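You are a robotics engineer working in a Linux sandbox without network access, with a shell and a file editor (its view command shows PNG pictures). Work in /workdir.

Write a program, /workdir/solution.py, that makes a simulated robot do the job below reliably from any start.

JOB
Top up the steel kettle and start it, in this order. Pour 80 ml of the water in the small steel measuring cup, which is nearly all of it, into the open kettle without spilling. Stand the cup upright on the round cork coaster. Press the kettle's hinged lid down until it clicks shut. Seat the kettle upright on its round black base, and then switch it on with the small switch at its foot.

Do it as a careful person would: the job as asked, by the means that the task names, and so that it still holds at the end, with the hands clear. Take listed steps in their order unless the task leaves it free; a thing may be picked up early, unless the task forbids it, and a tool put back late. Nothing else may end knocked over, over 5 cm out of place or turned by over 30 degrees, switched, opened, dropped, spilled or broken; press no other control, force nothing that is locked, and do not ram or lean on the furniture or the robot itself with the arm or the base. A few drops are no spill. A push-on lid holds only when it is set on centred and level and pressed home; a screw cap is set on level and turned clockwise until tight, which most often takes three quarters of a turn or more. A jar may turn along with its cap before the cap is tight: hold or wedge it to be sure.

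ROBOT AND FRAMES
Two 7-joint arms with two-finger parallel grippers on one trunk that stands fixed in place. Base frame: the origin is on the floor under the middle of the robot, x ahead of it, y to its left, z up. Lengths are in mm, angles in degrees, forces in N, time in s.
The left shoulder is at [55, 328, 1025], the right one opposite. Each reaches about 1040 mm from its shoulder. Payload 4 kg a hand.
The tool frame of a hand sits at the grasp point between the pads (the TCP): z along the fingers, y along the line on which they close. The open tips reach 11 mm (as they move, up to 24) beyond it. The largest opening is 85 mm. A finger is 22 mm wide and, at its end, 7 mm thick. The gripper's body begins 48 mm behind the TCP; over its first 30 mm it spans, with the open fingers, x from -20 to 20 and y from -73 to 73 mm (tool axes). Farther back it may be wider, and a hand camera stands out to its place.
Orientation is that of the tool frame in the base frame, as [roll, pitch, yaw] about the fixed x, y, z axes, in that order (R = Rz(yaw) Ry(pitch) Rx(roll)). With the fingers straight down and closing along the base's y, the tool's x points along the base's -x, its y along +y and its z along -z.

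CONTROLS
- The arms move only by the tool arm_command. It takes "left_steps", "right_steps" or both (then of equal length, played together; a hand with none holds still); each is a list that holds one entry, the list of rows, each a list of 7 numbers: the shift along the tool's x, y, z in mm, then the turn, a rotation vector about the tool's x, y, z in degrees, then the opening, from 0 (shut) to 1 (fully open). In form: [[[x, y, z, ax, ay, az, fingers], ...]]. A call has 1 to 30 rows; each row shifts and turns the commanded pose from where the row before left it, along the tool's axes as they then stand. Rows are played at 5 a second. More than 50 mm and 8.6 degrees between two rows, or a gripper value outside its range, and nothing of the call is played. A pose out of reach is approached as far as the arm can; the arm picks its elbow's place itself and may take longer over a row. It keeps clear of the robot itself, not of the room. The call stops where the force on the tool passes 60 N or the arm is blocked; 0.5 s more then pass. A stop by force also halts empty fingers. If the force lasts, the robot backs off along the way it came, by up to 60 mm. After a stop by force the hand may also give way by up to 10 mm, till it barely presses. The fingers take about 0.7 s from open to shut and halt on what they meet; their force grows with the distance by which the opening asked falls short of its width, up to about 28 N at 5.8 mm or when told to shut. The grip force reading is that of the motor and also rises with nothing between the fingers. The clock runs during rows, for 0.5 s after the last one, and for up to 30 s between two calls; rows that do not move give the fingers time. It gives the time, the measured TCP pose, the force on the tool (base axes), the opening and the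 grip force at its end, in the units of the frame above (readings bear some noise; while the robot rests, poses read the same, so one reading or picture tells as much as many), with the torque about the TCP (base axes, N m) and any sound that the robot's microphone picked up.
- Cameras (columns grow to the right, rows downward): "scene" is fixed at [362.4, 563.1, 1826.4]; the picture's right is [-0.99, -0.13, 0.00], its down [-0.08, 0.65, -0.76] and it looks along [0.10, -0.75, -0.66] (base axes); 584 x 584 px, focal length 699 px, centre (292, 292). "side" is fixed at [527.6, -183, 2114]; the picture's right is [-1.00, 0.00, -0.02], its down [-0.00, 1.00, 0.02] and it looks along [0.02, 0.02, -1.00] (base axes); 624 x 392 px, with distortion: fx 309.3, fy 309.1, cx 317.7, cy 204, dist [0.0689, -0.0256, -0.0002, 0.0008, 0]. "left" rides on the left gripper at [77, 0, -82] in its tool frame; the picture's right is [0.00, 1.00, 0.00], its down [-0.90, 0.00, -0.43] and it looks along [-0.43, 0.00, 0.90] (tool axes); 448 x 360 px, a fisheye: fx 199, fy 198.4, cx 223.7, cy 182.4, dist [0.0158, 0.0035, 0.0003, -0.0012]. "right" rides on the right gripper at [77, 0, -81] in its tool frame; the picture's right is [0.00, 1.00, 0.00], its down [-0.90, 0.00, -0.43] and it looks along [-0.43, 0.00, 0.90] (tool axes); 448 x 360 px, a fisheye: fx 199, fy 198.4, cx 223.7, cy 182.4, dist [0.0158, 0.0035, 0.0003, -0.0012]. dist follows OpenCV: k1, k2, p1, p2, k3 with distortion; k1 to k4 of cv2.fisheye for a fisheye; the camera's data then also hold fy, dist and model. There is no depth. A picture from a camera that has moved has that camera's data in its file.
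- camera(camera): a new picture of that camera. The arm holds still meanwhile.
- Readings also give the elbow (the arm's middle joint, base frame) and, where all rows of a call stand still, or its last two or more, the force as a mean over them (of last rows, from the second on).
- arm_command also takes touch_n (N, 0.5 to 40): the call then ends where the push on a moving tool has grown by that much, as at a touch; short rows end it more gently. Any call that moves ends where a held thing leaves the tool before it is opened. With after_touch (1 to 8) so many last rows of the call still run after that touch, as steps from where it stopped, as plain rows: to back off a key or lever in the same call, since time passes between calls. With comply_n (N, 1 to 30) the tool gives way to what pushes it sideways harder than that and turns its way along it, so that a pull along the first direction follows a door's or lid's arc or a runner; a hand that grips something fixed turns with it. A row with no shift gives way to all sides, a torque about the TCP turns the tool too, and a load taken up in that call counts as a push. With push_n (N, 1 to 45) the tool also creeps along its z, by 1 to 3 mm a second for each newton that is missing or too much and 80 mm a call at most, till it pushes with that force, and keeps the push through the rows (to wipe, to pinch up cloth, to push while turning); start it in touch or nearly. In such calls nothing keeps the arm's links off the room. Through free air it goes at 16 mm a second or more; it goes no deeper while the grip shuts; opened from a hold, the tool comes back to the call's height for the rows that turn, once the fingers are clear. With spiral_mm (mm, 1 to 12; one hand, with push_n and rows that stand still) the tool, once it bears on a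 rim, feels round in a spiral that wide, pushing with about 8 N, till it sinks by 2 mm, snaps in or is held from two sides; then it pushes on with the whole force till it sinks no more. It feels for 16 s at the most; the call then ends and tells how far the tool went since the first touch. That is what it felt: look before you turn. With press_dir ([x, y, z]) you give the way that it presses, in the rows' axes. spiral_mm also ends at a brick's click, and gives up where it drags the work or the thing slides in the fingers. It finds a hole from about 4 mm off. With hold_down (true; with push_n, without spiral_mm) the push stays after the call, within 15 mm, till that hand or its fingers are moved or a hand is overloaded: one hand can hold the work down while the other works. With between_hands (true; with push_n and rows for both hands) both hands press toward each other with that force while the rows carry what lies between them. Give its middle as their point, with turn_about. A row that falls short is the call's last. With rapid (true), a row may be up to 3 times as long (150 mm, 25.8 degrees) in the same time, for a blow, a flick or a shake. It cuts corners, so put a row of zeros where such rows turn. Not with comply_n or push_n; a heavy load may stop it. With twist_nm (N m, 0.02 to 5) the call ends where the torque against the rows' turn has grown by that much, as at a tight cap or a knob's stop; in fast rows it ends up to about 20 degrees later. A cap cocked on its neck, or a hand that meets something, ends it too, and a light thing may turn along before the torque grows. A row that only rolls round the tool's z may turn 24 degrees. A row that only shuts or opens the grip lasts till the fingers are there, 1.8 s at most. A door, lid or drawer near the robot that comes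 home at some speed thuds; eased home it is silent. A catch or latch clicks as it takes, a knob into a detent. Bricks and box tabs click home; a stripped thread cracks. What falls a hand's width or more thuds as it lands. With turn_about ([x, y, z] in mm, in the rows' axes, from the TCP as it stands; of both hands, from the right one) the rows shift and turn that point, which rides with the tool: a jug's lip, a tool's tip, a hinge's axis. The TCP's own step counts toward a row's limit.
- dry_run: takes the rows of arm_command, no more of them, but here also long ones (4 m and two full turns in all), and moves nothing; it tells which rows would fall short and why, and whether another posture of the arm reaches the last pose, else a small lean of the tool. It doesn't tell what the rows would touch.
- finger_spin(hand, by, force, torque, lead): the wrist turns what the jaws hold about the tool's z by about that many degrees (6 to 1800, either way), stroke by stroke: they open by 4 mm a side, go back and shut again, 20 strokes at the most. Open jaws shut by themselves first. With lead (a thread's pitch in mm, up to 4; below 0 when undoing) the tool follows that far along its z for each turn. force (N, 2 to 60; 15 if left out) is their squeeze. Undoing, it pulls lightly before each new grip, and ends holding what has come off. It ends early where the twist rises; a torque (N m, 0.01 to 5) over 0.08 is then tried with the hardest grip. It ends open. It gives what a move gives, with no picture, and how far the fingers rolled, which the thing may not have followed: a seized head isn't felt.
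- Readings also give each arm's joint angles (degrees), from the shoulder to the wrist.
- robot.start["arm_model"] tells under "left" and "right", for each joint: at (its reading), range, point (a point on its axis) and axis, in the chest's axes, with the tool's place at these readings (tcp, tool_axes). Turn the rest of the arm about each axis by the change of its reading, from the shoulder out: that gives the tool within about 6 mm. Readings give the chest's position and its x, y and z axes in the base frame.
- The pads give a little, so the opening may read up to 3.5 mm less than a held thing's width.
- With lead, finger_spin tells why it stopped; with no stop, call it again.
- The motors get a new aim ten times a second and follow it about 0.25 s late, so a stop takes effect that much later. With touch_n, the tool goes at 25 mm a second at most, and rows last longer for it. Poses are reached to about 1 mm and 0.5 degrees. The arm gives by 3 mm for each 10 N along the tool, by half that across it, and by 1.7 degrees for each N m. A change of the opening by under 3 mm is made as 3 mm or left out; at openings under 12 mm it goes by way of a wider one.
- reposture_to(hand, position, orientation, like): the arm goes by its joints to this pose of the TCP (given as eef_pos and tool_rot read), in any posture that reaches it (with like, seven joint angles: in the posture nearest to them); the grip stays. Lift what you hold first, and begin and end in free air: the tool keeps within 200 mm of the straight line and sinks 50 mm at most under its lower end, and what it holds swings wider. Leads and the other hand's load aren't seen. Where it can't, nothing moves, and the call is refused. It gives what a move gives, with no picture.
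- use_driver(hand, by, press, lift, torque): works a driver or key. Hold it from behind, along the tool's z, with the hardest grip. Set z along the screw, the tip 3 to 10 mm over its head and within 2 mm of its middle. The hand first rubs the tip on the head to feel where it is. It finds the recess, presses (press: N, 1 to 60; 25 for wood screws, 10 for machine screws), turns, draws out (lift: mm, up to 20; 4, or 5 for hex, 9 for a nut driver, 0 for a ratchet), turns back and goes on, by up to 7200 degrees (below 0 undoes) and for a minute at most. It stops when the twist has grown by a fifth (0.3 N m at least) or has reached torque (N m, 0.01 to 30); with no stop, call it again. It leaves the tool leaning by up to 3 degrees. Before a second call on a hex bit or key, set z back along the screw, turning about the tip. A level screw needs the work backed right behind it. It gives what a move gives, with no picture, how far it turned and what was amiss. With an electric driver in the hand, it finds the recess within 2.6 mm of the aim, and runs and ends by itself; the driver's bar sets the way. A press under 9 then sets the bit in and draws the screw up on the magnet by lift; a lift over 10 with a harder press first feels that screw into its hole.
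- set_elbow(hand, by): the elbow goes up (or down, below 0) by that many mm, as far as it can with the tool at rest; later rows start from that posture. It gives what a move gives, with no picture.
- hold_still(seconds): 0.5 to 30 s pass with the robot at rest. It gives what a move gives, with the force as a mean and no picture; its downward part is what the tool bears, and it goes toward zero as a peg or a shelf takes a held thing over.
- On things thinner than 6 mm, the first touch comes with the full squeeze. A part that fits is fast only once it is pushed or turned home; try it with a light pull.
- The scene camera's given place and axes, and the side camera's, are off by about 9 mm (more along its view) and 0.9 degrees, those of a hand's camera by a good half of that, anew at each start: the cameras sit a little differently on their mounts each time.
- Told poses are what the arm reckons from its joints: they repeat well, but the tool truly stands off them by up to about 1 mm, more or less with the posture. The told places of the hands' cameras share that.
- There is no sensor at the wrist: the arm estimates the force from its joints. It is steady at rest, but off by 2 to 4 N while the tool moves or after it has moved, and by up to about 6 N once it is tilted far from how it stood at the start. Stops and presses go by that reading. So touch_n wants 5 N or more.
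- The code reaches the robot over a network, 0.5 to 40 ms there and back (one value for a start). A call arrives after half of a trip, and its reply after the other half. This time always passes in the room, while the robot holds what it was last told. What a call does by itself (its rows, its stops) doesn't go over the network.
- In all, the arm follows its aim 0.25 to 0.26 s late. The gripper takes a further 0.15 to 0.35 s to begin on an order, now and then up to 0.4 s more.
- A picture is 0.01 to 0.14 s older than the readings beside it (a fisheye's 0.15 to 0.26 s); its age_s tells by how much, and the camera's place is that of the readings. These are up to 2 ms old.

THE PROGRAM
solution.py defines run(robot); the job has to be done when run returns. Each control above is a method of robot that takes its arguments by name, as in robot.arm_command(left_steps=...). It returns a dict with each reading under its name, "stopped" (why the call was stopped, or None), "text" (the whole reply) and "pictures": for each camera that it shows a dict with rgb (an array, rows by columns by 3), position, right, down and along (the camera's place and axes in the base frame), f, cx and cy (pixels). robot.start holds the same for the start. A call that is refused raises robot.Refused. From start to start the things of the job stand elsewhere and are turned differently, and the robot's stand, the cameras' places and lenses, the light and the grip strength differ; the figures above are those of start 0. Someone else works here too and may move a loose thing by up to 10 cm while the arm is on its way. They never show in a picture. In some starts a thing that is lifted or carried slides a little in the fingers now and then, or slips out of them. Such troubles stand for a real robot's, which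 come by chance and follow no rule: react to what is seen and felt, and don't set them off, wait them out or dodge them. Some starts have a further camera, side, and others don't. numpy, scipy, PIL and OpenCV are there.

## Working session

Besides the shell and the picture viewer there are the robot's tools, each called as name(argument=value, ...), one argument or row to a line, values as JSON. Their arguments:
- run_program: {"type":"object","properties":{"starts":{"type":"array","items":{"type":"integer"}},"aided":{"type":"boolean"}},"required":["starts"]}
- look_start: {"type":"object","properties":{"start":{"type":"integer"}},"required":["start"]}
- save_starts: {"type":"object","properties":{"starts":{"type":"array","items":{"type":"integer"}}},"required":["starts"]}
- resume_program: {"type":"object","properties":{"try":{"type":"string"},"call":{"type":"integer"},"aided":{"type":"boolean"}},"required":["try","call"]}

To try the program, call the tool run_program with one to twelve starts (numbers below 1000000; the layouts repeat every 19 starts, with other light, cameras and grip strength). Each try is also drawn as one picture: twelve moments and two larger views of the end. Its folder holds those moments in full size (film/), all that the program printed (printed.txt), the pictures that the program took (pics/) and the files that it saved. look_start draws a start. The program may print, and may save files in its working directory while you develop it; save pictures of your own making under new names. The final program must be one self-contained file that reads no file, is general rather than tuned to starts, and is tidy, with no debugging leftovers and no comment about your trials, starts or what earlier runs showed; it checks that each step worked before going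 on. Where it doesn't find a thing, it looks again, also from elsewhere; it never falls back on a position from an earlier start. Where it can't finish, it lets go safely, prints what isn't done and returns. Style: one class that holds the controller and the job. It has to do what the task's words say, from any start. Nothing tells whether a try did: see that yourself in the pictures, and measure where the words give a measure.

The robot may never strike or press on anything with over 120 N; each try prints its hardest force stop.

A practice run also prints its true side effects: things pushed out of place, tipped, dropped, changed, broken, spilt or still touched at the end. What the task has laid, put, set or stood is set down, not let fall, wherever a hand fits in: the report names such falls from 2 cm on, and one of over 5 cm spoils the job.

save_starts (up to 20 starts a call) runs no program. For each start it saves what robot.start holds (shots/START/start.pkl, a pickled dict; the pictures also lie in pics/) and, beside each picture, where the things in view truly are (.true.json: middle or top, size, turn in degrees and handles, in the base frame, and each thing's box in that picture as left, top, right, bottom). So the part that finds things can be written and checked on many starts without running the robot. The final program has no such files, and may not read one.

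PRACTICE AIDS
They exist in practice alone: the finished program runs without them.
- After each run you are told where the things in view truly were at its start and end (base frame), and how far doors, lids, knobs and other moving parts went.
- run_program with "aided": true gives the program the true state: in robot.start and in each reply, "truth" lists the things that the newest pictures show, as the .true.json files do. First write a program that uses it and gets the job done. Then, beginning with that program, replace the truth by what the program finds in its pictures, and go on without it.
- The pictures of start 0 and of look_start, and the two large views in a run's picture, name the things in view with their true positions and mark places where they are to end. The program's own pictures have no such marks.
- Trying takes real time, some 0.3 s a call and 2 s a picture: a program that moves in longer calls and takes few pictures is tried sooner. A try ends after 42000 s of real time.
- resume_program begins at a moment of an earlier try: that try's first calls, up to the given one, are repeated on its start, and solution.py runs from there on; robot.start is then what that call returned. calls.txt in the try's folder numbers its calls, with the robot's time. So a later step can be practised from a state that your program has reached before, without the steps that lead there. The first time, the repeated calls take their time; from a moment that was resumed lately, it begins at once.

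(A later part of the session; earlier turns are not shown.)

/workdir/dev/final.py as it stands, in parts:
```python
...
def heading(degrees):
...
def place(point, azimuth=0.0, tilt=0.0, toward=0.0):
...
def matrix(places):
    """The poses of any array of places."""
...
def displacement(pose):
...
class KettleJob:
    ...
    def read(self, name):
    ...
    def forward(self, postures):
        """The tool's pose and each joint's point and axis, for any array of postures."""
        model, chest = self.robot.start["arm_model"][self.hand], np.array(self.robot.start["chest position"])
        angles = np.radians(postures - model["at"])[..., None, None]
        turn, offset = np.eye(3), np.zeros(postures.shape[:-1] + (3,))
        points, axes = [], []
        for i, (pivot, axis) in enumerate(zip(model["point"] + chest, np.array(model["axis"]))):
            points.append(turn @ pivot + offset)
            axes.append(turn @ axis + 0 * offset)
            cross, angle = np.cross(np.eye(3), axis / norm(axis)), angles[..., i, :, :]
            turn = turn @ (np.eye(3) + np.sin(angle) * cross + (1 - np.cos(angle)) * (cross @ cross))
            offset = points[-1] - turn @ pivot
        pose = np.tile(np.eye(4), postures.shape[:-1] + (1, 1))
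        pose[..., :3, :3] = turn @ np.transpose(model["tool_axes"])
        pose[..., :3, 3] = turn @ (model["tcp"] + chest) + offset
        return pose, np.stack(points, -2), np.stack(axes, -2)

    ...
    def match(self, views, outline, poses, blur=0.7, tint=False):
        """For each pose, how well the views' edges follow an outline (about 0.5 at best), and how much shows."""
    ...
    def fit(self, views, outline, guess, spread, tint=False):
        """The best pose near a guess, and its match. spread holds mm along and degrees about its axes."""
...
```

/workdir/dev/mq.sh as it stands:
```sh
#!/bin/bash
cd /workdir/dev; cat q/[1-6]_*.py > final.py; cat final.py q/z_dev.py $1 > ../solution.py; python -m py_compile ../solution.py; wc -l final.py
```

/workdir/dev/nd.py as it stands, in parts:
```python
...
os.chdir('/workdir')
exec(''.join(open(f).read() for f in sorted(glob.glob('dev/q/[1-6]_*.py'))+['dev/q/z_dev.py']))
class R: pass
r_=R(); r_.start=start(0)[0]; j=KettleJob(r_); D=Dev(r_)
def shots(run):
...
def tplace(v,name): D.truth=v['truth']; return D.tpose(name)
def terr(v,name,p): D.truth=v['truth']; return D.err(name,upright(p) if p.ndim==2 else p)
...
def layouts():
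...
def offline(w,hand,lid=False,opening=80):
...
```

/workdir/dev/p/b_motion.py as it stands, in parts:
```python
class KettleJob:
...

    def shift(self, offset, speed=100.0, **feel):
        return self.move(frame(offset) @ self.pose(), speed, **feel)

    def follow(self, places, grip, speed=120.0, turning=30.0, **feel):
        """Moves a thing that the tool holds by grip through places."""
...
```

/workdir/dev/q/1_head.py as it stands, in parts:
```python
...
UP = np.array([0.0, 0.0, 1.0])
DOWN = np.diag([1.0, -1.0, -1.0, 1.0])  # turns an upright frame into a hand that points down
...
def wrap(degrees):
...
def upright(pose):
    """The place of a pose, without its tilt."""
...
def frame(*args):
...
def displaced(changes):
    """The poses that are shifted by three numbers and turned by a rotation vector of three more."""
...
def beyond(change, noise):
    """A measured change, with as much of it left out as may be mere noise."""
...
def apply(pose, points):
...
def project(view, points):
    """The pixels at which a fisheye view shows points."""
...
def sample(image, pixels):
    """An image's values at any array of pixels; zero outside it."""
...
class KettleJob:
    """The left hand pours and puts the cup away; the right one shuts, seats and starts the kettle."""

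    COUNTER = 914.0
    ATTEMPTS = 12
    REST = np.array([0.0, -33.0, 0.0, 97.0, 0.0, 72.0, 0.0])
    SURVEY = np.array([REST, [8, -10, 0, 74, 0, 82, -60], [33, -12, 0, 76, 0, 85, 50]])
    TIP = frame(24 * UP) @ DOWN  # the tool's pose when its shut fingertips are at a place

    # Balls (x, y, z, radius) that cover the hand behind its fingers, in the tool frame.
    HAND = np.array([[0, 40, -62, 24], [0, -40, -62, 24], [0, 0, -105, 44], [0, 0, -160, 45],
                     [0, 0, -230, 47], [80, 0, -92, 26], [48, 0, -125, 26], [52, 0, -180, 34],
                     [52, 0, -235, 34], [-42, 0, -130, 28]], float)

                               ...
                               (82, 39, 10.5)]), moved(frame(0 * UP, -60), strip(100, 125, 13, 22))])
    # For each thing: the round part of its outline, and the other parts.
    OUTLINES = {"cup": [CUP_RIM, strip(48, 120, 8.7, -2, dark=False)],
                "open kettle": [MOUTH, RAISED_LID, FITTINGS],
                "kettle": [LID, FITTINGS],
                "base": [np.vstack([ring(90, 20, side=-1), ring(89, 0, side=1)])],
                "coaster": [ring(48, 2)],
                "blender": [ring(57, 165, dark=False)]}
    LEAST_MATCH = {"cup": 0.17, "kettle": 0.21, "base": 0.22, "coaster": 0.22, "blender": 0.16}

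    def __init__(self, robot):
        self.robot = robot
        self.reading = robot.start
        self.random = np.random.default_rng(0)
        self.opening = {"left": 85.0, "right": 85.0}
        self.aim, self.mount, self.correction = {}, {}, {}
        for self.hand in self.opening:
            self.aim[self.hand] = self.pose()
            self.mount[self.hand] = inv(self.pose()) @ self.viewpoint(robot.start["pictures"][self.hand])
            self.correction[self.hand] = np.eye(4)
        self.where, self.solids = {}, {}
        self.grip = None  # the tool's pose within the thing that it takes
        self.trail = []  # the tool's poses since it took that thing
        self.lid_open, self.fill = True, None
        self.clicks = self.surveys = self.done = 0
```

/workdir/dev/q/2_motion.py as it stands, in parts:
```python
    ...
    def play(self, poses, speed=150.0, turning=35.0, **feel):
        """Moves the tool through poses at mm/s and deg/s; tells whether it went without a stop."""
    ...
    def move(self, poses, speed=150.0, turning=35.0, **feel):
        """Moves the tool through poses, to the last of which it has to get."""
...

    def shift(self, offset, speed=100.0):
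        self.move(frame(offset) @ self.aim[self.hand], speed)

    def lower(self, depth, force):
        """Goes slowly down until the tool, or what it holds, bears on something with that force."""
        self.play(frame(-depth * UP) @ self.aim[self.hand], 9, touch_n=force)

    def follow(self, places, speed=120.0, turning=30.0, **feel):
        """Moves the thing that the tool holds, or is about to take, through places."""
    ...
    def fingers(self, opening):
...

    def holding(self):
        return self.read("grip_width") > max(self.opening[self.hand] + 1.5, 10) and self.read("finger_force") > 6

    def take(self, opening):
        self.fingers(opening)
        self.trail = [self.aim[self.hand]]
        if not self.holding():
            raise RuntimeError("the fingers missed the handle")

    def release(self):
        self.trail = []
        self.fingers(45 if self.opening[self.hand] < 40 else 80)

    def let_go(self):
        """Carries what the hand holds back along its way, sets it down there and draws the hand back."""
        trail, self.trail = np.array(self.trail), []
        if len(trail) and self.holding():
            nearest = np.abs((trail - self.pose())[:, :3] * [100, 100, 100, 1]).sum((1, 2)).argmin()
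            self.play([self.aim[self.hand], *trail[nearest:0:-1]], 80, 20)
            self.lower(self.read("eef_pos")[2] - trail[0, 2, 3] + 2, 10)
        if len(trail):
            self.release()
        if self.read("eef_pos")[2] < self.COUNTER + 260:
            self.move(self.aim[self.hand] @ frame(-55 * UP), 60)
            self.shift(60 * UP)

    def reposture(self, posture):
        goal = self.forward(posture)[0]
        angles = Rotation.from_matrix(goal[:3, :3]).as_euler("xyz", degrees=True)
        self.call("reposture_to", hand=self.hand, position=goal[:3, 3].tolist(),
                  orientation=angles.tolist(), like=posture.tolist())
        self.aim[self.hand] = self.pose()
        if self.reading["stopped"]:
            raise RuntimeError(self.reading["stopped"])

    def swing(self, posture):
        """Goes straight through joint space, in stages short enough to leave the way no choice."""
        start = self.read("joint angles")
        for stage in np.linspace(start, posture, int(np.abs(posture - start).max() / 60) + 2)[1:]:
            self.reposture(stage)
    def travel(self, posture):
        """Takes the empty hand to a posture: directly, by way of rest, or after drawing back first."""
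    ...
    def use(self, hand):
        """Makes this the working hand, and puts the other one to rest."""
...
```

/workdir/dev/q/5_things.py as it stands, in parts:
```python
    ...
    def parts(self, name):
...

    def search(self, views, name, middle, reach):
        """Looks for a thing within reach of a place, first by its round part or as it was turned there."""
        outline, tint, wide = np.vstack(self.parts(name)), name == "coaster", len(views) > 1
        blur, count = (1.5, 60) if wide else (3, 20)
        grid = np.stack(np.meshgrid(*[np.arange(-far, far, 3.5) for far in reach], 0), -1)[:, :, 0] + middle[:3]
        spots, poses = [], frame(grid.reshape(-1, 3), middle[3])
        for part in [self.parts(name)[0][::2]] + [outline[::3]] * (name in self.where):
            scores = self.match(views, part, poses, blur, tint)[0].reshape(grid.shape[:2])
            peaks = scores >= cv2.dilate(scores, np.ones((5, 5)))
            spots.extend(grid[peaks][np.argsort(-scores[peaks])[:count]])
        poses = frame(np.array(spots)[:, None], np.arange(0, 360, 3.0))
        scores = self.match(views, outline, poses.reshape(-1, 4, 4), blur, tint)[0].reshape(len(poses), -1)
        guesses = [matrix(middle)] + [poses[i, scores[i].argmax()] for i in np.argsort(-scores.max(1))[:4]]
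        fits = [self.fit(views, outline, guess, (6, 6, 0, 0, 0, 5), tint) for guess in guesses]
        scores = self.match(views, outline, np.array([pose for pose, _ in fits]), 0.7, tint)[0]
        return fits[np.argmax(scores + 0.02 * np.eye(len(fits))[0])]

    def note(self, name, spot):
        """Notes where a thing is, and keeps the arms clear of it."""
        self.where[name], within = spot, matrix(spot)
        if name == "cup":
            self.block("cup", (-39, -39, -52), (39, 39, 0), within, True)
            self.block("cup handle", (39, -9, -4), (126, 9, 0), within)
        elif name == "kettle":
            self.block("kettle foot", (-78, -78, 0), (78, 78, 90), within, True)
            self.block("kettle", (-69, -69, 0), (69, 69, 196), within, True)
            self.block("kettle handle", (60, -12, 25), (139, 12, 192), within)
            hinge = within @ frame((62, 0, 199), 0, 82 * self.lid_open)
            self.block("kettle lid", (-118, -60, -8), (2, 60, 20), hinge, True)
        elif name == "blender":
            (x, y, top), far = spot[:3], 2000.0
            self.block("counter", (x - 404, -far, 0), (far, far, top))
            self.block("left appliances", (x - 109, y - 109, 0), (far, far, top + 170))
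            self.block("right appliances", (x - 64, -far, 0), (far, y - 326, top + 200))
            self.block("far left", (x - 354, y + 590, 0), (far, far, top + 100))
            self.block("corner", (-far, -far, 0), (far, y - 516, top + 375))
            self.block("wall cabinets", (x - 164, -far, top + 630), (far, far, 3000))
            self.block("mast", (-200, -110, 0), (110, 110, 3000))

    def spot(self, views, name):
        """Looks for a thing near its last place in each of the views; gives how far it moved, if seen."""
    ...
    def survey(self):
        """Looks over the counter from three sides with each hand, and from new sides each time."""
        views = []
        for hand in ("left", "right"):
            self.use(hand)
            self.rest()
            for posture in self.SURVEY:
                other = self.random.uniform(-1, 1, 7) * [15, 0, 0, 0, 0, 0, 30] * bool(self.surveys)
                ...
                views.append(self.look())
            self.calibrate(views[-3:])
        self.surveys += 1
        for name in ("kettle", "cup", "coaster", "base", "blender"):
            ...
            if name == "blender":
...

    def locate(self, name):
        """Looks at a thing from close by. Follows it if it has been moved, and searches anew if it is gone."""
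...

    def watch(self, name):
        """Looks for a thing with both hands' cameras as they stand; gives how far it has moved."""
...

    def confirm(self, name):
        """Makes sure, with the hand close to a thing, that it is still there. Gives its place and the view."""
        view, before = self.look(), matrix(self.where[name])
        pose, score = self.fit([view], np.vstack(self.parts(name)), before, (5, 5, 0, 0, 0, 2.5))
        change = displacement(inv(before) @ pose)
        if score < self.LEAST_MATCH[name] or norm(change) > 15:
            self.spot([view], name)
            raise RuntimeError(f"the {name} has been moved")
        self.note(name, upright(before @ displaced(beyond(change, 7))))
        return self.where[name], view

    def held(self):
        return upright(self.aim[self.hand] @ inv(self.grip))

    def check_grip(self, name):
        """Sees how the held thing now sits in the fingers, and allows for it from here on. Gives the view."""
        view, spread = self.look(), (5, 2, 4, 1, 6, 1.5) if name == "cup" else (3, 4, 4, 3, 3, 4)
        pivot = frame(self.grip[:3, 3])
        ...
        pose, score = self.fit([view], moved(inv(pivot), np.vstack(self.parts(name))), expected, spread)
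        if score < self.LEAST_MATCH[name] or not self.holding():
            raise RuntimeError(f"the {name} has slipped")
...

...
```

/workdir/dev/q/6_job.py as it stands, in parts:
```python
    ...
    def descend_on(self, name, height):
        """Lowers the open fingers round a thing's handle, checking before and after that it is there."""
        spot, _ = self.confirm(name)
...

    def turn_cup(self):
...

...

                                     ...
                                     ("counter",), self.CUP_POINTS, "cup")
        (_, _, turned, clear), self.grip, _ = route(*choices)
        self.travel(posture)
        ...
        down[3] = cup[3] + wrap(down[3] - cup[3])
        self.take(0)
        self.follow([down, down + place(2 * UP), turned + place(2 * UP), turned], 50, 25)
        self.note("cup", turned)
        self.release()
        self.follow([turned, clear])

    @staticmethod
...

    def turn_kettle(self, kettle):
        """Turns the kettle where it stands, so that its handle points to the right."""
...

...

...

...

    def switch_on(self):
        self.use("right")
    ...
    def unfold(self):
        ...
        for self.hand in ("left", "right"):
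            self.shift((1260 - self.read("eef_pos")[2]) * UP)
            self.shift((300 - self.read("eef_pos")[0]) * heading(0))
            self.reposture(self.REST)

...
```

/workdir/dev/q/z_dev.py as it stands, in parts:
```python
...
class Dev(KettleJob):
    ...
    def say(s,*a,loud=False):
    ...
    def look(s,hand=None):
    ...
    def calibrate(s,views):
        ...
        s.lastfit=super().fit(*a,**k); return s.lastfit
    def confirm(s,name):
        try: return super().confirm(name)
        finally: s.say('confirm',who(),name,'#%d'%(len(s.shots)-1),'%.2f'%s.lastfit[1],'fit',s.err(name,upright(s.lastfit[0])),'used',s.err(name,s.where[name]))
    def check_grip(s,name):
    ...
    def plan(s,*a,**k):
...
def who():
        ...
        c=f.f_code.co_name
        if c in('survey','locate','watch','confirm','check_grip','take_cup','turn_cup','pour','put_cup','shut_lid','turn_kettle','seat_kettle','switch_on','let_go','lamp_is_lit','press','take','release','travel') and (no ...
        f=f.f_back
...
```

```bash
cd /workdir; cat > dev/m5.py <<'E'
exec(open('/workdir/dev/nd.py').read())
RUNS=['024_start2','025_start38','025_start41','026_start57','026_start58','026_start60','026_start61','026_start62','026_start63']
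rg=np.random.default_rng(1); full=np.vstack(j.OUTLINES['cup'])
def both(v,g):
    p,sc=j.fit([v],full,g,(5,5,0,0,0,2.5)); r,seen=j.match([v],j.CUP_RIM,p[None])[:,0]
    return p,sc,r/(0.3+0.7*seen),norm(displacement(inv(g)@p))
for run in RUNS[int(sys.argv[1])::2]:
    S=shots(run)
    for v in [v for v in S if v['tag'].endswith('cup/locate') or v['tag'].endswith('cup/confirm')]:
        t=tplace(v,'cup')
        if abs(t[2]-968)>6 or norm(v['where']['cup'][:2]-t[:2])>10 or (run[-2:]=='57' and v['n']>6): continue
        p,sc,r,ch=both(v,matrix(t)); F=[]
        for k in range(12):
            g=t+place(rg.uniform(20,100)*heading(rg.uniform(0,360))); _,a,b,c=both(v,matrix(g))
            if c<15: F.append((a,b))
        F=np.array(F+[(0,0)]); print(run[4:],v['n'],v['tag'],'true %.2f rim %.2f'%(sc,r),terr(v,'cup',p)[[0,1,3]],'false',F.max(0).round(2))
E
python dev/m5.py 0 > /tmp/a.txt & python dev/m5.py 1 > /tmp/b.txt; wait; cat /tmp/a.txt /tmp/b.txt
```

```text
start2 6 take_cup/locate true 0.31 rim 0.43 [-1.4  3.6  0.6] false [0.09 0.11]
start2 9 take_cup/confirm true 0.26 rim 0.35 [-2.3  3.4 -0.3] false [0.08 0.08]
start2 10 take_cup/confirm true 0.33 rim 0.42 [-2.9  3.3  0.5] false [0.12 0.14]
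start2 26 put_cup/locate true 0.35 rim 0.45 [-2.2 -0.3  1.3] false [0.12 0.17]
start41 12 take_cup/locate true 0.26 rim 0.41 [-0.7  1.3  0.2] false [0.07 0.1 ]
start41 15 take_cup/confirm true 0.25 rim 0.30 [ 1.   2.6 -0.1] false [0.1  0.13]
start41 16 take_cup/confirm true 0.27 rim 0.32 [ 0.7  2.5 -0.5] false [0.11 0.11]
start41 32 put_cup/locate true 0.25 rim 0.39 [-0.3 -0.2  0.8] false [0.09 0.13]
start58 6 take_cup/locate true 0.30 rim 0.39 [-1.1  1.4 -0.4] false [0.1  0.07]
start58 9 take_cup/confirm true 0.28 rim 0.40 [-1.2  2.8 -3.7] false [0.13 0.13]
start58 10 take_cup/confirm true 0.34 rim 0.45 [-1.7  2.1  0.6] false [0.12 0.1 ]
start58 26 put_cup/locate true 0.24 rim 0.39 [-1.  -0.2 -0.2] false [0.12 0.11]
start61 6 turn_cup/locate true 0.32 rim 0.41 [-0.5 -2.8 -0.2] false [0.2  0.14]
start61 7 turn_cup/confirm true 0.31 rim 0.40 [ 1.4 -2.1 -0.3] false [0.09 0.11]
start61 8 take_cup/locate true 0.27 rim 0.36 [-2.9  0.4  0.1] false [0.11 0.12]
start61 11 take_cup/confirm true 0.23 rim 0.33 [-1.8 -0.3  0.3] false [0.07 0.1 ]
start61 12 take_cup/confirm true 0.30 rim 0.39 [-3.1  0.4  0.5] false [0.07 0.1 ]
start61 28 put_cup/locate true 0.32 rim 0.45 [-2.7 -0.3 -0.6] false [0.13 0.11]
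start63 6 turn_cup/locate true 0.37 rim 0.48 [ 0.  -3.9 -0.2] false [0.11 0.11]
start63 7 turn_cup/confirm true 0.31 rim 0.38 [ 0.5  1.8 -0.7] false [0.11 0.13]
start63 8 take_cup/locate true 0.36 rim 0.45 [-2.6 -0.6 -0.4] false [0.11 0.08]
start63 11 take_cup/confirm true 0.24 rim 0.34 [-1.5  0.2  0.2] false [0.13 0.13]
start63 12 take_cup/confirm true 0.34 rim 0.43 [-2.  -0.4  0.3] false [0.13 0.14]
start63 28 put_cup/locate true 0.32 rim 0.43 [-2.7 -1.6 -0.8] false [0.1  0.07]
start38 6 turn_cup/locate true 0.32 rim 0.42 [ 0.5 -2.3  0.7] false [0.1  0.11]
start38 7 turn_cup/confirm true 0.26 rim 0.25 [ 1.  -2.9  1.2] false [0.13 0.14]
start38 8 take_cup/locate true 0.28 rim 0.36 [-0.   2.2  0.6] false [0.1  0.13]
start38 11 take_cup/confirm true 0.24 rim 0.28 [-1.4  3.5  1.3] false [0.11 0.12]
start38 12 take_cup/confirm true 0.27 rim 0.32 [-2.1  3.8  0.5] false [0.12 0.17]
start38 28 put_cup/locate true 0.32 rim 0.44 [-0.2  0.3 -0.4] false [0.08 0.09]
start57 6 turn_cup/locate true 0.24 rim 0.32 [ 0.6 -2.2  0.6] false [0.09 0.06]
start60 6 take_cup/locate true 0.31 rim 0.46 [-1.1  2.2 -0.3] false [0.07 0.09]
start60 9 take_cup/confirm true 0.28 rim 0.33 [1.4 3.5 0.1] false [0.12 0.15]
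start60 10 take_cup/confirm true 0.33 rim 0.40 [1.  2.8 0.3] false [0.11 0.13]
start60 26 put_cup/locate true 0.32 rim 0.48 [-2.6  0.5  1.3] false [0.13 0.14]
start62 6 turn_cup/locate true 0.36 rim 0.44 [ 0.6 -2.2  0.4] false [0.12 0.09]
start62 7 turn_cup/confirm true 0.40 rim 0.47 [ 2.   0.2 -0. ] false [0.12 0.14]
start62 8 take_cup/locate true 0.27 rim 0.38 [-1.   1.6 -0.1] false [0.12 0.09]
start62 11 take_cup/confirm true 0.27 rim 0.40 [-0.9 -0.2  1.8] false [0.07 0.08]
start62 12 take_cup/confirm true 0.33 rim 0.39 [-0.4  0.4  0.3] false [0.1  0.12]
start62 28 put_cup/locate true 0.29 rim 0.42 [-1.1  0.3 -0. ] false [0.22 0.11]
```

```bash
cd /workdir/dev/q; python - <<'E'
import re
def sub(f,a,b,n=1):
    s=open(f).read(); assert s.count(a)>=1,(f,a); assert n==0 or s.count(a)==n,(f,a,s.count(a)); open(f,'w').write(s.replace(a,b))
# head
sub('1_head.py','{"cup": 0.17,','{"cup": 0.2,')
sub('1_head.py','''        self.grip = None  # the tool's pose within the thing that it takes
''','''        self.grip = None  # the tool's pose within the thing that it takes
        self.entry = None  # the same, rolled so that a finger is free to pass the loop of the kettle's handle
''')
# motion
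s=open('2_motion.py').read()
a=s.index('    def shift(self'); b=s.index('    def lower(self')
s=s[:a]+'''    def shift(self, offset, speed=100.0, **feel):
        self.move(frame(offset) @ self.aim[self.hand], speed, **feel)

'''+s[b:]
a=s.index('    def holding(self'); b=s.index('    def reposture(self')
s=s[:a]+'''    def holding(self):
        """Tells whether the fingers squeeze something, or the kettle's weight hangs on them."""
        opening = self.opening[self.hand]
        squeezing = self.read("grip_width") > max(opening + 1.5, 10) and self.read("finger_force") > 6
        return squeezing or (opening > 0 and self.read("wrist_force")[2] < -7)

    def take(self, opening=0):
        self.fingers(opening)
        self.trail = [self.aim[self.hand]]
        if opening == 0 and not self.holding():
            raise RuntimeError("the fingers missed the handle")

    def release(self):
        """Opens the fingers and takes them off the handle: straight up, or first out of the kettle's loop."""
        self.trail = []
        if self.opening[self.hand] == 0:
            self.fingers(45)
        else:
            self.fingers(70)
            with suppress(RuntimeError):
                self.check_grip("kettle")
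            entry = matrix(self.held()) @ self.entry
            self.move([entry, entry @ frame(-55 * UP)], 30, 15, touch_n=12)
        self.shift(70 * UP, touch_n=10)

    def let_go(self):
        """Carries what the hand holds back along its way, sets it down there and draws the hand back."""
        trail, self.trail = np.array(self.trail), []
        if len(trail) and self.holding():
            nearest = np.abs((trail - self.pose())[:, :3] * [100, 100, 100, 1]).sum((1, 2)).argmin()
            self.play([self.aim[self.hand], *trail[nearest:0:-1]], 80, 20)
            self.lower(self.read("eef_pos")[2] - trail[0, 2, 3] + 2, 10)
        if len(trail):
            self.release()
        elif self.read("eef_pos")[2] < self.COUNTER + 260:
            self.move(self.aim[self.hand] @ frame(-55 * UP), 60)
            self.shift(60 * UP, touch_n=10)

'''+s[b:]
open('2_motion.py','w').write(s)
# things
s=open('5_things.py').read()
a=s.index('    def search(self'); b=s.index('    def note(self')
s=s[:a]+'''    def handle(self, views, poses):
        """For each pose of the cup, how plainly its handle shows: even across, and unlike both its sides."""
        rows, total = np.stack(np.meshgrid(np.arange(48, 120, 3), [-12, -4, 4, 12], -2), -1), 0
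        for view in views:
            pixels = project(view, apply(poses, rows.reshape(-1, 3))).reshape(len(poses), 4, -1, 2)
            colours = sample(cv2.cvtColor(np.float32(view["rgb"] / 255), cv2.COLOR_RGB2Lab), pixels)
            steps = norm(np.diff(colours, axis=1) * np.float32([1, 3, 3]), axis=-1)
            left, across, right = (steps / (steps + 3.2) * sample(view["free"], pixels).min(1)[:, None]).mean(2).T
            total += np.minimum(left, right) - across
        return total / len(views)

    def search(self, views, name, middle, reach):
        """Looks for a thing within reach of a place, first by its round part or as it was turned there."""
        outline, tint = np.vstack(self.parts(name)), name == "coaster"
        blur, count = (1.5, 60) if len(views) > 1 else (3, 20)

        def extra(poses):
            return self.handle(views, poses) if name == "cup" else np.zeros(len(poses))

        grid = np.stack(np.meshgrid(*[np.arange(-far, far, 3.5) for far in reach], 0), -1)[:, :, 0] + middle[:3]
        spots, poses = [], frame(grid.reshape(-1, 3), middle[3])
        for part in [self.parts(name)[0][::2]] + [outline[::3]] * (name in self.where):
            scores = self.match(views, part, poses, blur, tint)[0].reshape(grid.shape[:2])
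            peaks = scores >= cv2.dilate(scores, np.ones((5, 5)))
            spots.extend(grid[peaks][np.argsort(-scores[peaks])[:count]])
        poses = frame(np.array(spots)[:, None], np.arange(0, 360, 3.0))
        scores = np.array([self.match(views, outline, turns, blur, tint)[0] + extra(turns) for turns in poses])
        guesses = [matrix(middle)] + [poses[i, scores[i].argmax()] for i in np.argsort(-scores.max(1))[:4]]
        poses, scores = map(np.array, zip(*[self.fit(views, outline, guess, (6, 6, 0, 0, 0, 5), tint)
                                            for guess in guesses]))
        best = np.argmax(self.match(views, outline, poses, 0.7, tint)[0] + extra(poses) + [0.02, 0, 0, 0, 0])
        return poses[best], (scores + extra(poses))[best]

'''+s[b:]
a=s.index('    def locate(self'); b=s.index('    def watch(self')
s=s[:a]+'''    def still_there(self, view, name):
        """Tells whether a view shows a thing at its noted place, and refines that place."""
        before = matrix(self.where[name])
        outline = self.CUP_RIM if name == "cup" else np.vstack(self.parts(name))
        pose, score = self.fit([view], outline, before, (5, 5, 0, 0, 0, 0 if name == "cup" else 2.5))
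        change = displacement(inv(before) @ pose)
        if score < self.LEAST_MATCH[name] or norm(change) > 15:
            return False
        self.note(name, upright(before @ displaced(beyond(change, 7))))
        return True

    def locate(self, name):
        """Looks at a thing from close by. Follows it if it has been moved, and searches anew if it is gone.

        One view shows too little of the cup's handle, so a cup that has been moved is always searched anew."""
        for attempt in range(4):
            hand, here = self.hand, self.where[name]
            height, distance, tilt, toward = {"cup": (0, 170, (0, 15), (0, 360)),
                                              "base": (17, 330, (10, 25), (120, 240)),
                                              "kettle": (196, 270, (12, 30), here[3] + np.array([-50, 20]))}[name]
            grip = frame(distance * UP, 0, 16) @ frame(0 * UP, -90) @ DOWN @ inv(self.mount[hand])
            self.travel(self.plan(lambda *angles: ([place(here[:3] + height * UP, *angles)], grip, 0),
                                  [(-120, 120) if name == "cup" else (-70, 70), tilt, toward])[1])
            view = self.look()
            change = None if name == "cup" else self.spot([view], name)
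            if self.still_there(view, name) if name == "cup" else change is not None and change < 35:
                return self.where[name]
            if name == "cup" or (change is None and attempt):
                self.survey()
                self.use(hand)
        raise RuntimeError(f"the {name} is not in sight")

'''+s[b:]
a=s.index('    def confirm(self'); b=s.index('    def held(self')
s=s[:a]+'''    def confirm(self, name):
        """Makes sure, with the hand close to a thing, that it is still there. Gives its place and the view."""
        view = self.look()
        if not self.still_there(view, name):
            if name == "kettle":
                self.spot([view], name)
            raise RuntimeError(f"the {name} has been moved")
        return self.where[name], view

'''+s[b:]
open('5_things.py','w').write(s)
sub('5_things.py','(3, 4, 4, 3, 3, 4)','(3, 4, 5, 3, 3, 5)')
sub('5_things.py','if score < self.LEAST_MATCH[name] or not self.holding():','if score < self.LEAST_MATCH[name] or (name == "cup" and not self.holding()):')
sub('5_things.py','''            self.calibrate(views[-3:])
''','''            if not self.where:
                self.calibrate(views[-3:])
''')
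# job
f='6_job.py'
sub(f,'''        """Lowers the open fingers round a thing's handle, checking before and after that it is there."""''','''        """Lowers the open fingers round a thing's handle, once it is seen to be there."""''')
sub(f,'''        (_, _, turned, clear), self.grip, _ = route(*choices)''','''        (_, _, turned, _), self.grip, _ = route(*choices)''',2)
sub(f,'self.take(0)','self.take()',3)
sub(f,'''        self.release()
        self.follow([turned, clear])
''','''        self.release()
''',2)
sub(f,'''        self.release()
        self.shift(55 * UP, 60)
''','''        self.release()
''')
sub(f,'''            self.shift((1260 - self.read("eef_pos")[2]) * UP)
            self.shift((300 - self.read("eef_pos")[0]) * heading(0))
''','''            x, _, z = self.read("eef_pos")
            raised = frame((1260 - z) * UP) @ self.pose()
            self.play([raised, frame((300 - x, 0, 0)) @ raised], 100)
''')
s=open(f).read()
a=s.index('    def turn_kettle(self'); b=s.index('    def switch_on(self')
s=s[:a]+'''    def turn_kettle(self, kettle, azimuth):
        """Turns the kettle where it stands, until its handle has that azimuth."""
        self.fingers(55)
        turned = place(kettle[:3], kettle[3] + wrap(azimuth - kettle[3]))

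        def route(lean):
            return ([kettle + place(70 * UP), kettle, turned, turned + place(70 * UP)],
                    frame((98, 0, 182), 180, lean) @ DOWN, 0)

        choices, posture = self.plan(route, [(5, 40)], ("counter",), self.KETTLE_POINTS, "kettle")
        self.grip = route(*choices)[1]
        self.travel(posture)
        down = self.descend_on("kettle", 70)
        down[3] = kettle[3] + wrap(down[3] - kettle[3])
        self.take()
        self.follow([down, turned], turning=20)
        self.note("kettle", turned)
        self.release()
        self.fingers(85)

    @staticmethod
    def kettle_grip(rise, spot=(123, 0, 124), roll=42):
        """From the side across the handle: one finger hooks high into its loop, the other props it from outside."""
        return frame(spot) @ frame(0 * UP, 0, rise, 90) @ frame(0 * UP, roll, 90, -90) @ DOWN

    def carrying_way(self, first, rise, last, early, high, ahead):
        """In to the handle at its first azimuth, up, turning on the way to before the base, over it and down."""
        standing, seat = self.where["kettle"], self.where["base"][:3] + 16 * UP
        unturned = np.abs(wrap(first - standing[3])) < 15
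        kettle, grip = place(standing[:3], np.where(unturned, standing[3], first)), self.kettle_grip(rise)
        before = kettle + place(-55 * (matrix(kettle) @ grip)[..., :3, 2])
        top, front = seat + np.multiply.outer(high, UP), np.multiply.outer(ahead, heading(180))
        way = [before + place(110 * UP), before, kettle, place(top * UP + kettle[..., :3] * (1 - UP), kettle[..., 3]),
               place(top + front, kettle[..., 3] + (last - kettle[..., 3]) * early), place(top + front * 0.6, last),
               place(seat + 35 * UP, last), place(seat, last)]
        return way, grip, 0.4 * ~unturned + rise / 15 + ((last - 222) / 20) ** 2 + (high / 200) ** 2

    def take_kettle(self):
        """Hooks the right hand into the handle, which it turns first if need be. Gives the way to the base."""
        self.fingers(85)
        self.locate("base")
        self.spot([self.look()], "blender")
        for _ in range(3):
            kettle = self.locate("kettle")
            near = norm(kettle[:2] - self.where["base"][:2]) < 60
            ranges = [(210, 305), (-1, 20), (208, 232), (0, 1)] + ([(35, 36), (0, 1)] if near else [(35, 180), (80, 200)])
            self.fingers(70)
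            choices, posture = self.plan(self.carrying_way, ranges, ("counter",), self.KETTLE_POINTS, "kettle")
            (above, before, first, *_), hooked, _ = self.carrying_way(*choices)
            if first[3] == kettle[3]:
                break
            self.turn_kettle(kettle, first[3])
        else:
            raise RuntimeError("the kettle does not turn")
        self.grip = self.entry = self.kettle_grip(choices[1], (124, 0, 114), 58)
        self.travel(posture)
        self.follow([above, before], touch_n=15)
        choices[0] = self.confirm("kettle")[0][3]
        _, before, *way = self.carrying_way(*choices)[0]
        self.follow([before, way[0]], 60, touch_n=15)
        self.confirm("kettle")
        self.grip = hooked
        self.move(matrix(way[0]) @ hooked, 30, 15)
        self.take(58)
        return way

    def seat_kettle(self):
        self.use("right")
        standing, *way, seat = self.take_kettle()
        lifted = standing + place(25 * UP)
        self.follow([standing, lifted], 15)
        if not self.holding():
            raise RuntimeError("the kettle has not come up with the hand")
        for start, end in zip([lifted] + way, way):
            self.check_grip("kettle")
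            self.follow([start, end], 60, 20)
        self.lower(45, 11)
        self.check_grip("kettle")
        if self.held()[2] > seat[2] + 7:
            self.shift(20 * UP, 30)
            raise RuntimeError("the kettle does not sink onto its base")
        self.note("kettle", seat)
        self.release()
        self.fingers(85)
        if norm(self.locate("kettle")[:2] - seat[:2]) > 10:
            raise RuntimeError("the kettle does not sit amid its base")

'''+s[b:]
open(f,'w').write(s)
sub('z_dev.py',"""    def confirm(s,name):
        try: return super().confirm(name)
        finally: s.say('confirm',""","""    def still_there(s,view,name):
        try: return super().still_there(view,name)
        finally: s.say('there',""")
sub('z_dev.py',"'turn_kettle','seat_kettle'","'turn_kettle','take_kettle','seat_kettle'")
E
cd /workdir; dev/mq.sh; cat > dev/k1.py <<'E'
exec(open('/workdir/dev/nd.py').read())
import io,contextlib
L=layouts()
cases=[(n,(0,0)) for n in (0,1,2,3,4,5,6,7,8,9,11,12,13,14,18)]+[(11,(-50,-70)),(5,(-50,-80)),(2,(60,80)),(8,(80,-60)),(5,(-90,30)),(13,(90,30))]
def pl(d,*a,**k):
    ch=None
    with contextlib.redirect_stdout(io.StringIO()):
        try: ch,q=d.plan(*a,**k)
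        except RuntimeError: pass
    return ch,d.log[-1][13:].replace("'",'').replace(' appliances','')
for i,(n,dd) in enumerate(cases):
    if i%2!=int(sys.argv[1]): continue
    w=dict(L[n]); w['kettle']=w['kettle']+place((*dd,0)); w['cup']=place(w['coaster'][:3]+57*UP,110); out=[]
    d=offline(w,'right',opening=70); t=time.time()
    for k in range(3):
        ch,l=pl(d,d.carrying_way,[(210,305),(-1,20),(208,232),(0,1),(35,180),(80,200)],("counter",),d.KETTLE_POINTS,"kettle"); out.append(l)
        if ch is None: break
        first=d.carrying_way(*ch)[0][2]; kettle=d.where['kettle']
        if first[3]==kettle[3]: break
        turned=place(kettle[:3],kettle[3]+wrap(first[3]-kettle[3]))
        _,l=pl(d,lambda lean:([kettle+place(70*UP),kettle,turned,turned+place(70*UP)],frame((98,0,182),180,lean)@DOWN,0),[(5,40)],("counter",),d.KETTLE_POINTS,"kettle"); out.append('T'+l)
        d.note('kettle',turned)
    print(n,w['kettle'][[0,1,3]].round(),w['base'][:2],*out,'%.0fs'%(time.time()-t),sep=' | ')
E
python dev/k1.py 0 > /tmp/a.txt & python dev/k1.py 1 > /tmp/b.txt; wait; cat /tmp/a.txt /tmp/b.txt
```

```text
1073 final.py
0 | [ 536. -376.  227.] | [ 841. -416.] | 0.53 [290.   0. 216.   1.  65. 117.] {left: 14, right: 22} | T0.56 [5.] {} | 0.49 [296.  -0. 217.   0.  56. 187.] {left: 14, right: 24} | 7s
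2 | [ 542. -255.  184.] | [ 791. -366.] | 0.44 [305.   7. 219.   0.  35. 186.] {left: 14} | T1.10 [5.] {wall cabinets: 20} | 0.47 [301.  12. 218.   0.  53. 188.] {left: 14} | 7s
4 | [ 542. -309.  174.] | [ 791. -366.] | 0.56 [210.  -1. 217.   1.  84. 200.] {left: 14} | T0.03 [8.] {} | 0.54 [211.  -1. 216.   0.  77. 160.] {left: 14} | 7s
6 | [ 481. -368.  230.] | [ 791. -366.] | 0.59 [289.   0. 219.   0. 136. 146.] {left: 15, right: 24} | T0.11 [5.] {} | 0.52 [278.   7. 220.   0.  58. 134.] {left: 14} | 7s
8 | [ 520. -400.  180.] | [ 791. -416.] | 0.48 [285.  -1. 218.   0. 124. 150.] {left: 14} | T0.36 [5.] {} | 0.52 [279.   0. 216.   0.  83. 149.] {left: 11} | 7s
11 | [ 534. -385.  172.] | [ 841. -366.] | 0.59 [281.   5. 217.   1.  72. 165.] {left: 15, right: 24} | T0.28 [5.] {} | 0.55 [275.  -0. 217.   0.  49. 166.] {left: 14} | 7s
13 | [ 544. -370.  182.] | [ 878. -384.] | 0.75 [282.   7. 215.   1.  68. 200.] {left: 21, right: 8} | T0.35 [5.] {} | 0.93 [292.   4. 215.   0.  68. 193.] {left: 15, right: 7} | 7s
18 | [ 529. -385.  181.] | [ 841. -366.] | 0.56 [285.  -1. 217.   0. 138. 178.] {left: 14, right: 23} | T0.31 [5.] {} | 0.51 [280.  -0. 217.   0.  85. 156.] {left: 14} | 7s
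5 | [ 420. -430.  180.] | [ 741. -366.] | 0.94 [274.  20. 222.   0.  76. 117.] {left: 11, corner: 20} | T0.05 [5.] {} | 0.86 [285.  20. 219.   0.  74. 168.] {left: 14} | 7s
8 | [ 600. -460.  180.] | [ 791. -416.] | 0.50 [277.  -1. 215.   0.  37. 132.] {left: 14} | T1.21 None {} | 0.53 [272.  -1. 216.   0.  62. 159.] {left: 14, right: 24} | 5s
13 | [ 634. -340.  182.] | [ 878. -384.] | 0.67 [281.   6. 215.   1.  59. 197.] {left: 18, right: 10} | T1.14 None {left: 19} | 0.82 [286.   6. 216.   0.  35. 172.] {left: 17, right: 8} | 4s
1 | [ 570. -350.  180.] | [ 841. -366.] | 0.46 [289.   6. 218.   1.  44. 141.] {left: 14} | T2.83 [5.] {} | 0.49 [301.  -1. 216.   0.  35. 154.] {left: 14} | 8s
3 | [ 481. -315.  192.] | [ 741. -366.] | 0.65 [299.   0. 219.   0. 113. 121.] {left: 13} | T0.31 [5.] {wall cabinets: 20} | 0.58 [297.   8. 219.   0.  59. 153.] {left: 13} | 7s
5 | [ 470. -350.  180.] | [ 741. -366.] | 0.61 [291.  -1. 217.   0. 148. 160.] {left: 14, corner: 25} | T0.18 [5.] {} | 0.56 [292.   6. 216.   0. 100. 143.] {left: 13} | 7s
7 | [ 478. -296.  202.] | [ 778. -385.] | 0.75 [301.  -0. 213.   1.  86. 107.] {left: 14, right: 12} | T0.31 [5.] {wall cabinets: 20} | 0.72 [304.  20. 215.   0.  44. 172.] {left: 15, right: 11} | 7s
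9 | [ 502. -281.  194.] | [ 791. -366.] | 0.55 [305.   8. 219.   0.  35. 164.] {left: 14} | T0.34 [5.] {} | 0.47 [302.  10. 221.   0.  45. 155.] {left: 13} | 7s
12 | [ 494. -323.  178.] | [ 791. -366.] | 0.63 [294.   4. 215.   0.  53. 171.] {left: 14} | T0.17 [5.] {} | 0.54 [290.  -1. 218.   0.  84. 166.] {left: 14} | 7s
14 | [ 479. -282.  242.] | [ 791. -366.] | 0.47 [305.  10. 217.   1.  78. 140.] {left: 14} | T0.17 [5.] {} | 0.49 [299.   9. 219.   0.  35. 163.] {left: 13} | 7s
11 | [ 484. -455.  172.] | [ 841. -366.] | 1.01 [267.  20. 222.   1.  87.  80.] {left: 14, corner: 14} | T0.11 [5.] {} | 0.90 [270.  20. 216.   1.  75. 135.] {left: 14, corner: 20} | 7s
2 | [ 602. -175.  184.] | [ 791. -366.] | 7.17 None {left: -24} | 3s
5 | [ 380. -320.  180.] | [ 741. -366.] | 0.76 [302.  15. 224.   1.  47. 127.] {left: 12} | T0.04 [5.] {} | 0.67 [299.  13. 216.   0.  35. 122.] {left: 13} | 7s
```

```bash
cd /workdir; cat > dev/k3.py <<'E'
exec(open('/workdir/dev/nd.py').read())
import io,contextlib
L=layouts()
def pl(d,*a,**k):
    ch=None
    with contextlib.redirect_stdout(io.StringIO()):
        try: ch,q=d.plan(*a,**k)
        except RuntimeError: pass
    r,(P,*o)=d.laststrain; P=P[r.argmin()]
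    return d.log[-1][13:].replace("'",'').replace(' appliances','')+' j4 %.0f j6 %.0f..%.0f'%(P[:,3].min(),P[:,5].min(),P[:,5].max())
print(r_.start['arm_model']['right']['range'])
for n,dd,az in [(1,(0,0),289),(2,(0,0),305),(8,(80,-60),277),(13,(90,30),281),(1,(50,50),295)]:
    w=dict(L[n]); w['kettle']=w['kettle']+place((*dd,0)); w['cup']=place(w['coaster'][:3]+57*UP,110)
    d=offline(w,'right',opening=55); kettle=d.where['kettle']
    def r1(lean,pull=0):
        turned=place(kettle[:3]+np.multiply.outer(pull,heading(180)),az)
        return [kettle+place(70*UP),kettle,turned,turned+place(70*UP)],frame((98,0,182),180,lean)@DOWN,(pull/100)**2+(lean/60)**2
    a=(("counter",),d.KETTLE_POINTS,"kettle")
    print(n,kettle[:2].round(),pl(d,r1,[(5,40)],*a),pl(d,r1,[(-20,40)],*a),pl(d,r1,[(-20,40),(0,100)],*a),sep=' | ')
E
python dev/k3.py
```

```text
[[-175.0, 175.0], [-126.0, 126.0], [-175.0, 175.0], [2.0, 145.0], [-175.0, 175.0], [-117.0, 117.0], [-175.0, 175.0]]
1 | [ 570. -350.] | 2.81 [5.] {} j4 20 j6 79..120 | 0.15 [-6.] {} j4 36 j6 91..106 | 0.07 [-5. 19.] {} j4 46 j6 89..103
2 | [ 542. -255.] | 1.10 [5.] {wall cabinets: 20} j4 28 j6 78..116 | 0.27 [-6.] {wall cabinets: 24} j4 42 j6 89..104 | 0.15 [-5. 24.] {} j4 51 j6 87..103
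8 | [ 600. -460.] | 1.11 None {} j4 18 j6 76..115 | 1.09 [-9.] {wall cabinets: 23} j4 17 j6 95..114 | 0.18 [-4. 52.] {} j4 40 j6 91..106
13 | [ 634. -340.] | 1.09 None {left: 19} j4 18 j6 76..114 | 0.89 [-4.] {left: 19} j4 19 j6 95..113 | 0.32 [-3. 58.] {left: 23} j4 38 j6 91..107
1 | [ 620. -300.] | 1.22 None {left: 12} j4 18 j6 81..114 | 1.99 [-10.] {left: 12} j4 15 j6 95..117 | 0.44 [-4. 53.] {left: 16} j4 36 j6 91..107
```

```bash
cd /workdir/dev/q; python - <<'E'
def sub(f,a,b,n=1):
    s=open(f).read(); assert s.count(a)>=1,(f,a); assert n==0 or s.count(a)==n,(f,a,s.count(a)); open(f,'w').write(s.replace(a,b))
f='6_job.py'
sub(f,'''        """Turns the kettle where it stands, until its handle has that azimuth."""
        self.fingers(55)
        turned = place(kettle[:3], kettle[3] + wrap(azimuth - kettle[3]))

        def route(lean):
            return ([kettle + place(70 * UP), kettle, turned, turned + place(70 * UP)],
                    frame((98, 0, 182), 180, lean) @ DOWN, 0)

        choices, posture = self.plan(route, [(5, 40)], ("counter",), self.KETTLE_POINTS, "kettle")
        self.grip = route(*choices)[1]
''','''        """Turns the kettle on the counter until its handle has that azimuth, and draws it nearer if need be."""
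        self.fingers(55)

        def route(lean, pull):
            turned = place(kettle[:3] - np.multiply.outer(pull, heading(0)), kettle[3] + wrap(azimuth - kettle[3]))
            return ([kettle + place(70 * UP), kettle, turned, turned + place(70 * UP)],
                    frame((98, 0, 182), 180, lean) @ DOWN, (lean / 60) ** 2 + (pull / 80) ** 2)

        room = np.clip(kettle[0] - 80 - (self.where["blender"][0] - self.EDGE), 0, 100)
        choices, posture = self.plan(route, [(-15, 40), (0, room)], ("counter",), self.KETTLE_POINTS, "kettle")
        (_, _, turned, _), self.grip, _ = route(*choices)
''')
sub('5_things.py','(x - 404, -far, 0)','(x - self.EDGE, -far, 0)')
sub('1_head.py','''    COUNTER = 914.0
''','''    COUNTER = 914.0
    EDGE = 404.0  # from the counter's front edge to the blender, by which the other fixtures are reckoned
''')
E
cd /workdir; dev/mq.sh; cat dev/g2.py
```

```text
1075 final.py
exec(open('/workdir/dev/nd.py').read())
for run in sys.argv[1:]:
    S=shots(run); V=S[:6]; out=[]
    for name in ['cup','kettle','coaster','base']:
        t=tplace(S[5],name); t0=time.time()
        p,sc=j.search(V,name,place((600,-80,t[2])),(360,520))
        out.append('%s %.2f %s %.1fs'%(name,sc,terr(S[5],name,p),time.time()-t0))
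    print(run,*out,sep=' | ')
```

```bash
cd /workdir; python dev/g2.py 024_start2 025_start38 025_start39 025_start41 026_start57 > /tmp/a.txt & python dev/g2.py 026_start58 026_start60 026_start61 026_start62 026_start63 > /tmp/b.txt; wait; cat /tmp/a.txt /tmp/b.txt
```

```text
024_start2 | cup 0.45 [-0.2 -0.4  0.  -0.1] 4.6s | kettle 0.49 [-0.4 -1.9  0.  -0.8] 4.1s | coaster 0.47 [-1.1 -0.9  0.   0. ] 2.8s | base 0.33 [-1.4 -1.1  0.   0. ] 4.5s
025_start38 | cup 0.58 [ 2.1 -0.8  0.  -0.2] 3.1s | kettle 0.42 [-2.   0.3  0.   0.4] 3.0s | coaster 0.47 [ 1.1 -0.4  0.   0. ] 2.3s | base 0.33 [-0.6 -1.8  0.   0. ] 4.1s
025_start39 | cup 0.45 [-1.  -0.1  0.  -0.5] 4.1s | kettle 0.41 [-1.  -1.1  0.  -0.1] 4.0s | coaster 0.49 [ 0.5 -1.   0.   0. ] 2.5s | base 0.33 [-1.2 -2.4  0.   0. ] 4.3s
025_start41 | cup 0.43 [ 0.3  1.8  0.  -0.9] 4.1s | kettle 0.42 [ 0.2 -0.6  0.  -0.3] 4.0s | coaster 0.47 [-0.6  0.3  0.   0. ] 2.4s | base 0.35 [ 0.8 -0.4  0.   0. ] 4.3s
026_start57 | cup 0.44 [ 1.  -1.1  0.   0.1] 4.0s | kettle 0.40 [-0.8  3.2  0.   0.8] 3.8s | coaster 0.45 [-0.1 -0.8  0.   0. ] 2.4s | base 0.32 [-2.  2.  0.  0.] 4.1s
026_start58 | cup 0.49 [-0.6  1.5  0.  -0.9] 4.4s | kettle 0.44 [0.3 0.5 0.  0.3] 4.0s | coaster 0.49 [ 0.3 -0.3  0.   0. ] 2.7s | base 0.34 [0.6 0.7 0.  0. ] 4.5s
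026_start60 | cup 0.43 [ 0.   1.6  0.  -0.8] 3.2s | kettle 0.44 [-1.2  0.9  0.   0.2] 3.1s | coaster 0.49 [-0.7  0.2  0.   0. ] 2.3s | base 0.36 [-2.1  0.1  0.   0. ] 4.2s
026_start61 | cup 0.43 [-1.  -2.   0.   0.2] 4.2s | kettle 0.46 [-1.1 -1.1  0.  -0.6] 4.1s | coaster 0.48 [-0.8 -0.8  0.   0. ] 2.5s | base 0.34 [ 0.5 -0.5  0.   0. ] 4.5s
026_start62 | cup 0.47 [ 1.3 -0.5  0.  -0.2] 4.1s | kettle 0.41 [-0.5 -0.1  0.  -0.1] 3.9s | coaster 0.46 [ 0.5 -0.4  0.   0. ] 2.4s | base 0.38 [ 0.7 -0.1  0.   0. ] 4.2s
026_start63 | cup 0.63 [ 1.1 -1.6  0.  -0.1] 4.2s | kettle 0.36 [-1.8 -2.6  0.   0.1] 4.0s | coaster 0.49 [ 0.9 -0.7  0.   0. ] 2.5s | base 0.40 [ 1.7 -4.2  0.   0. ] 4.3s
```

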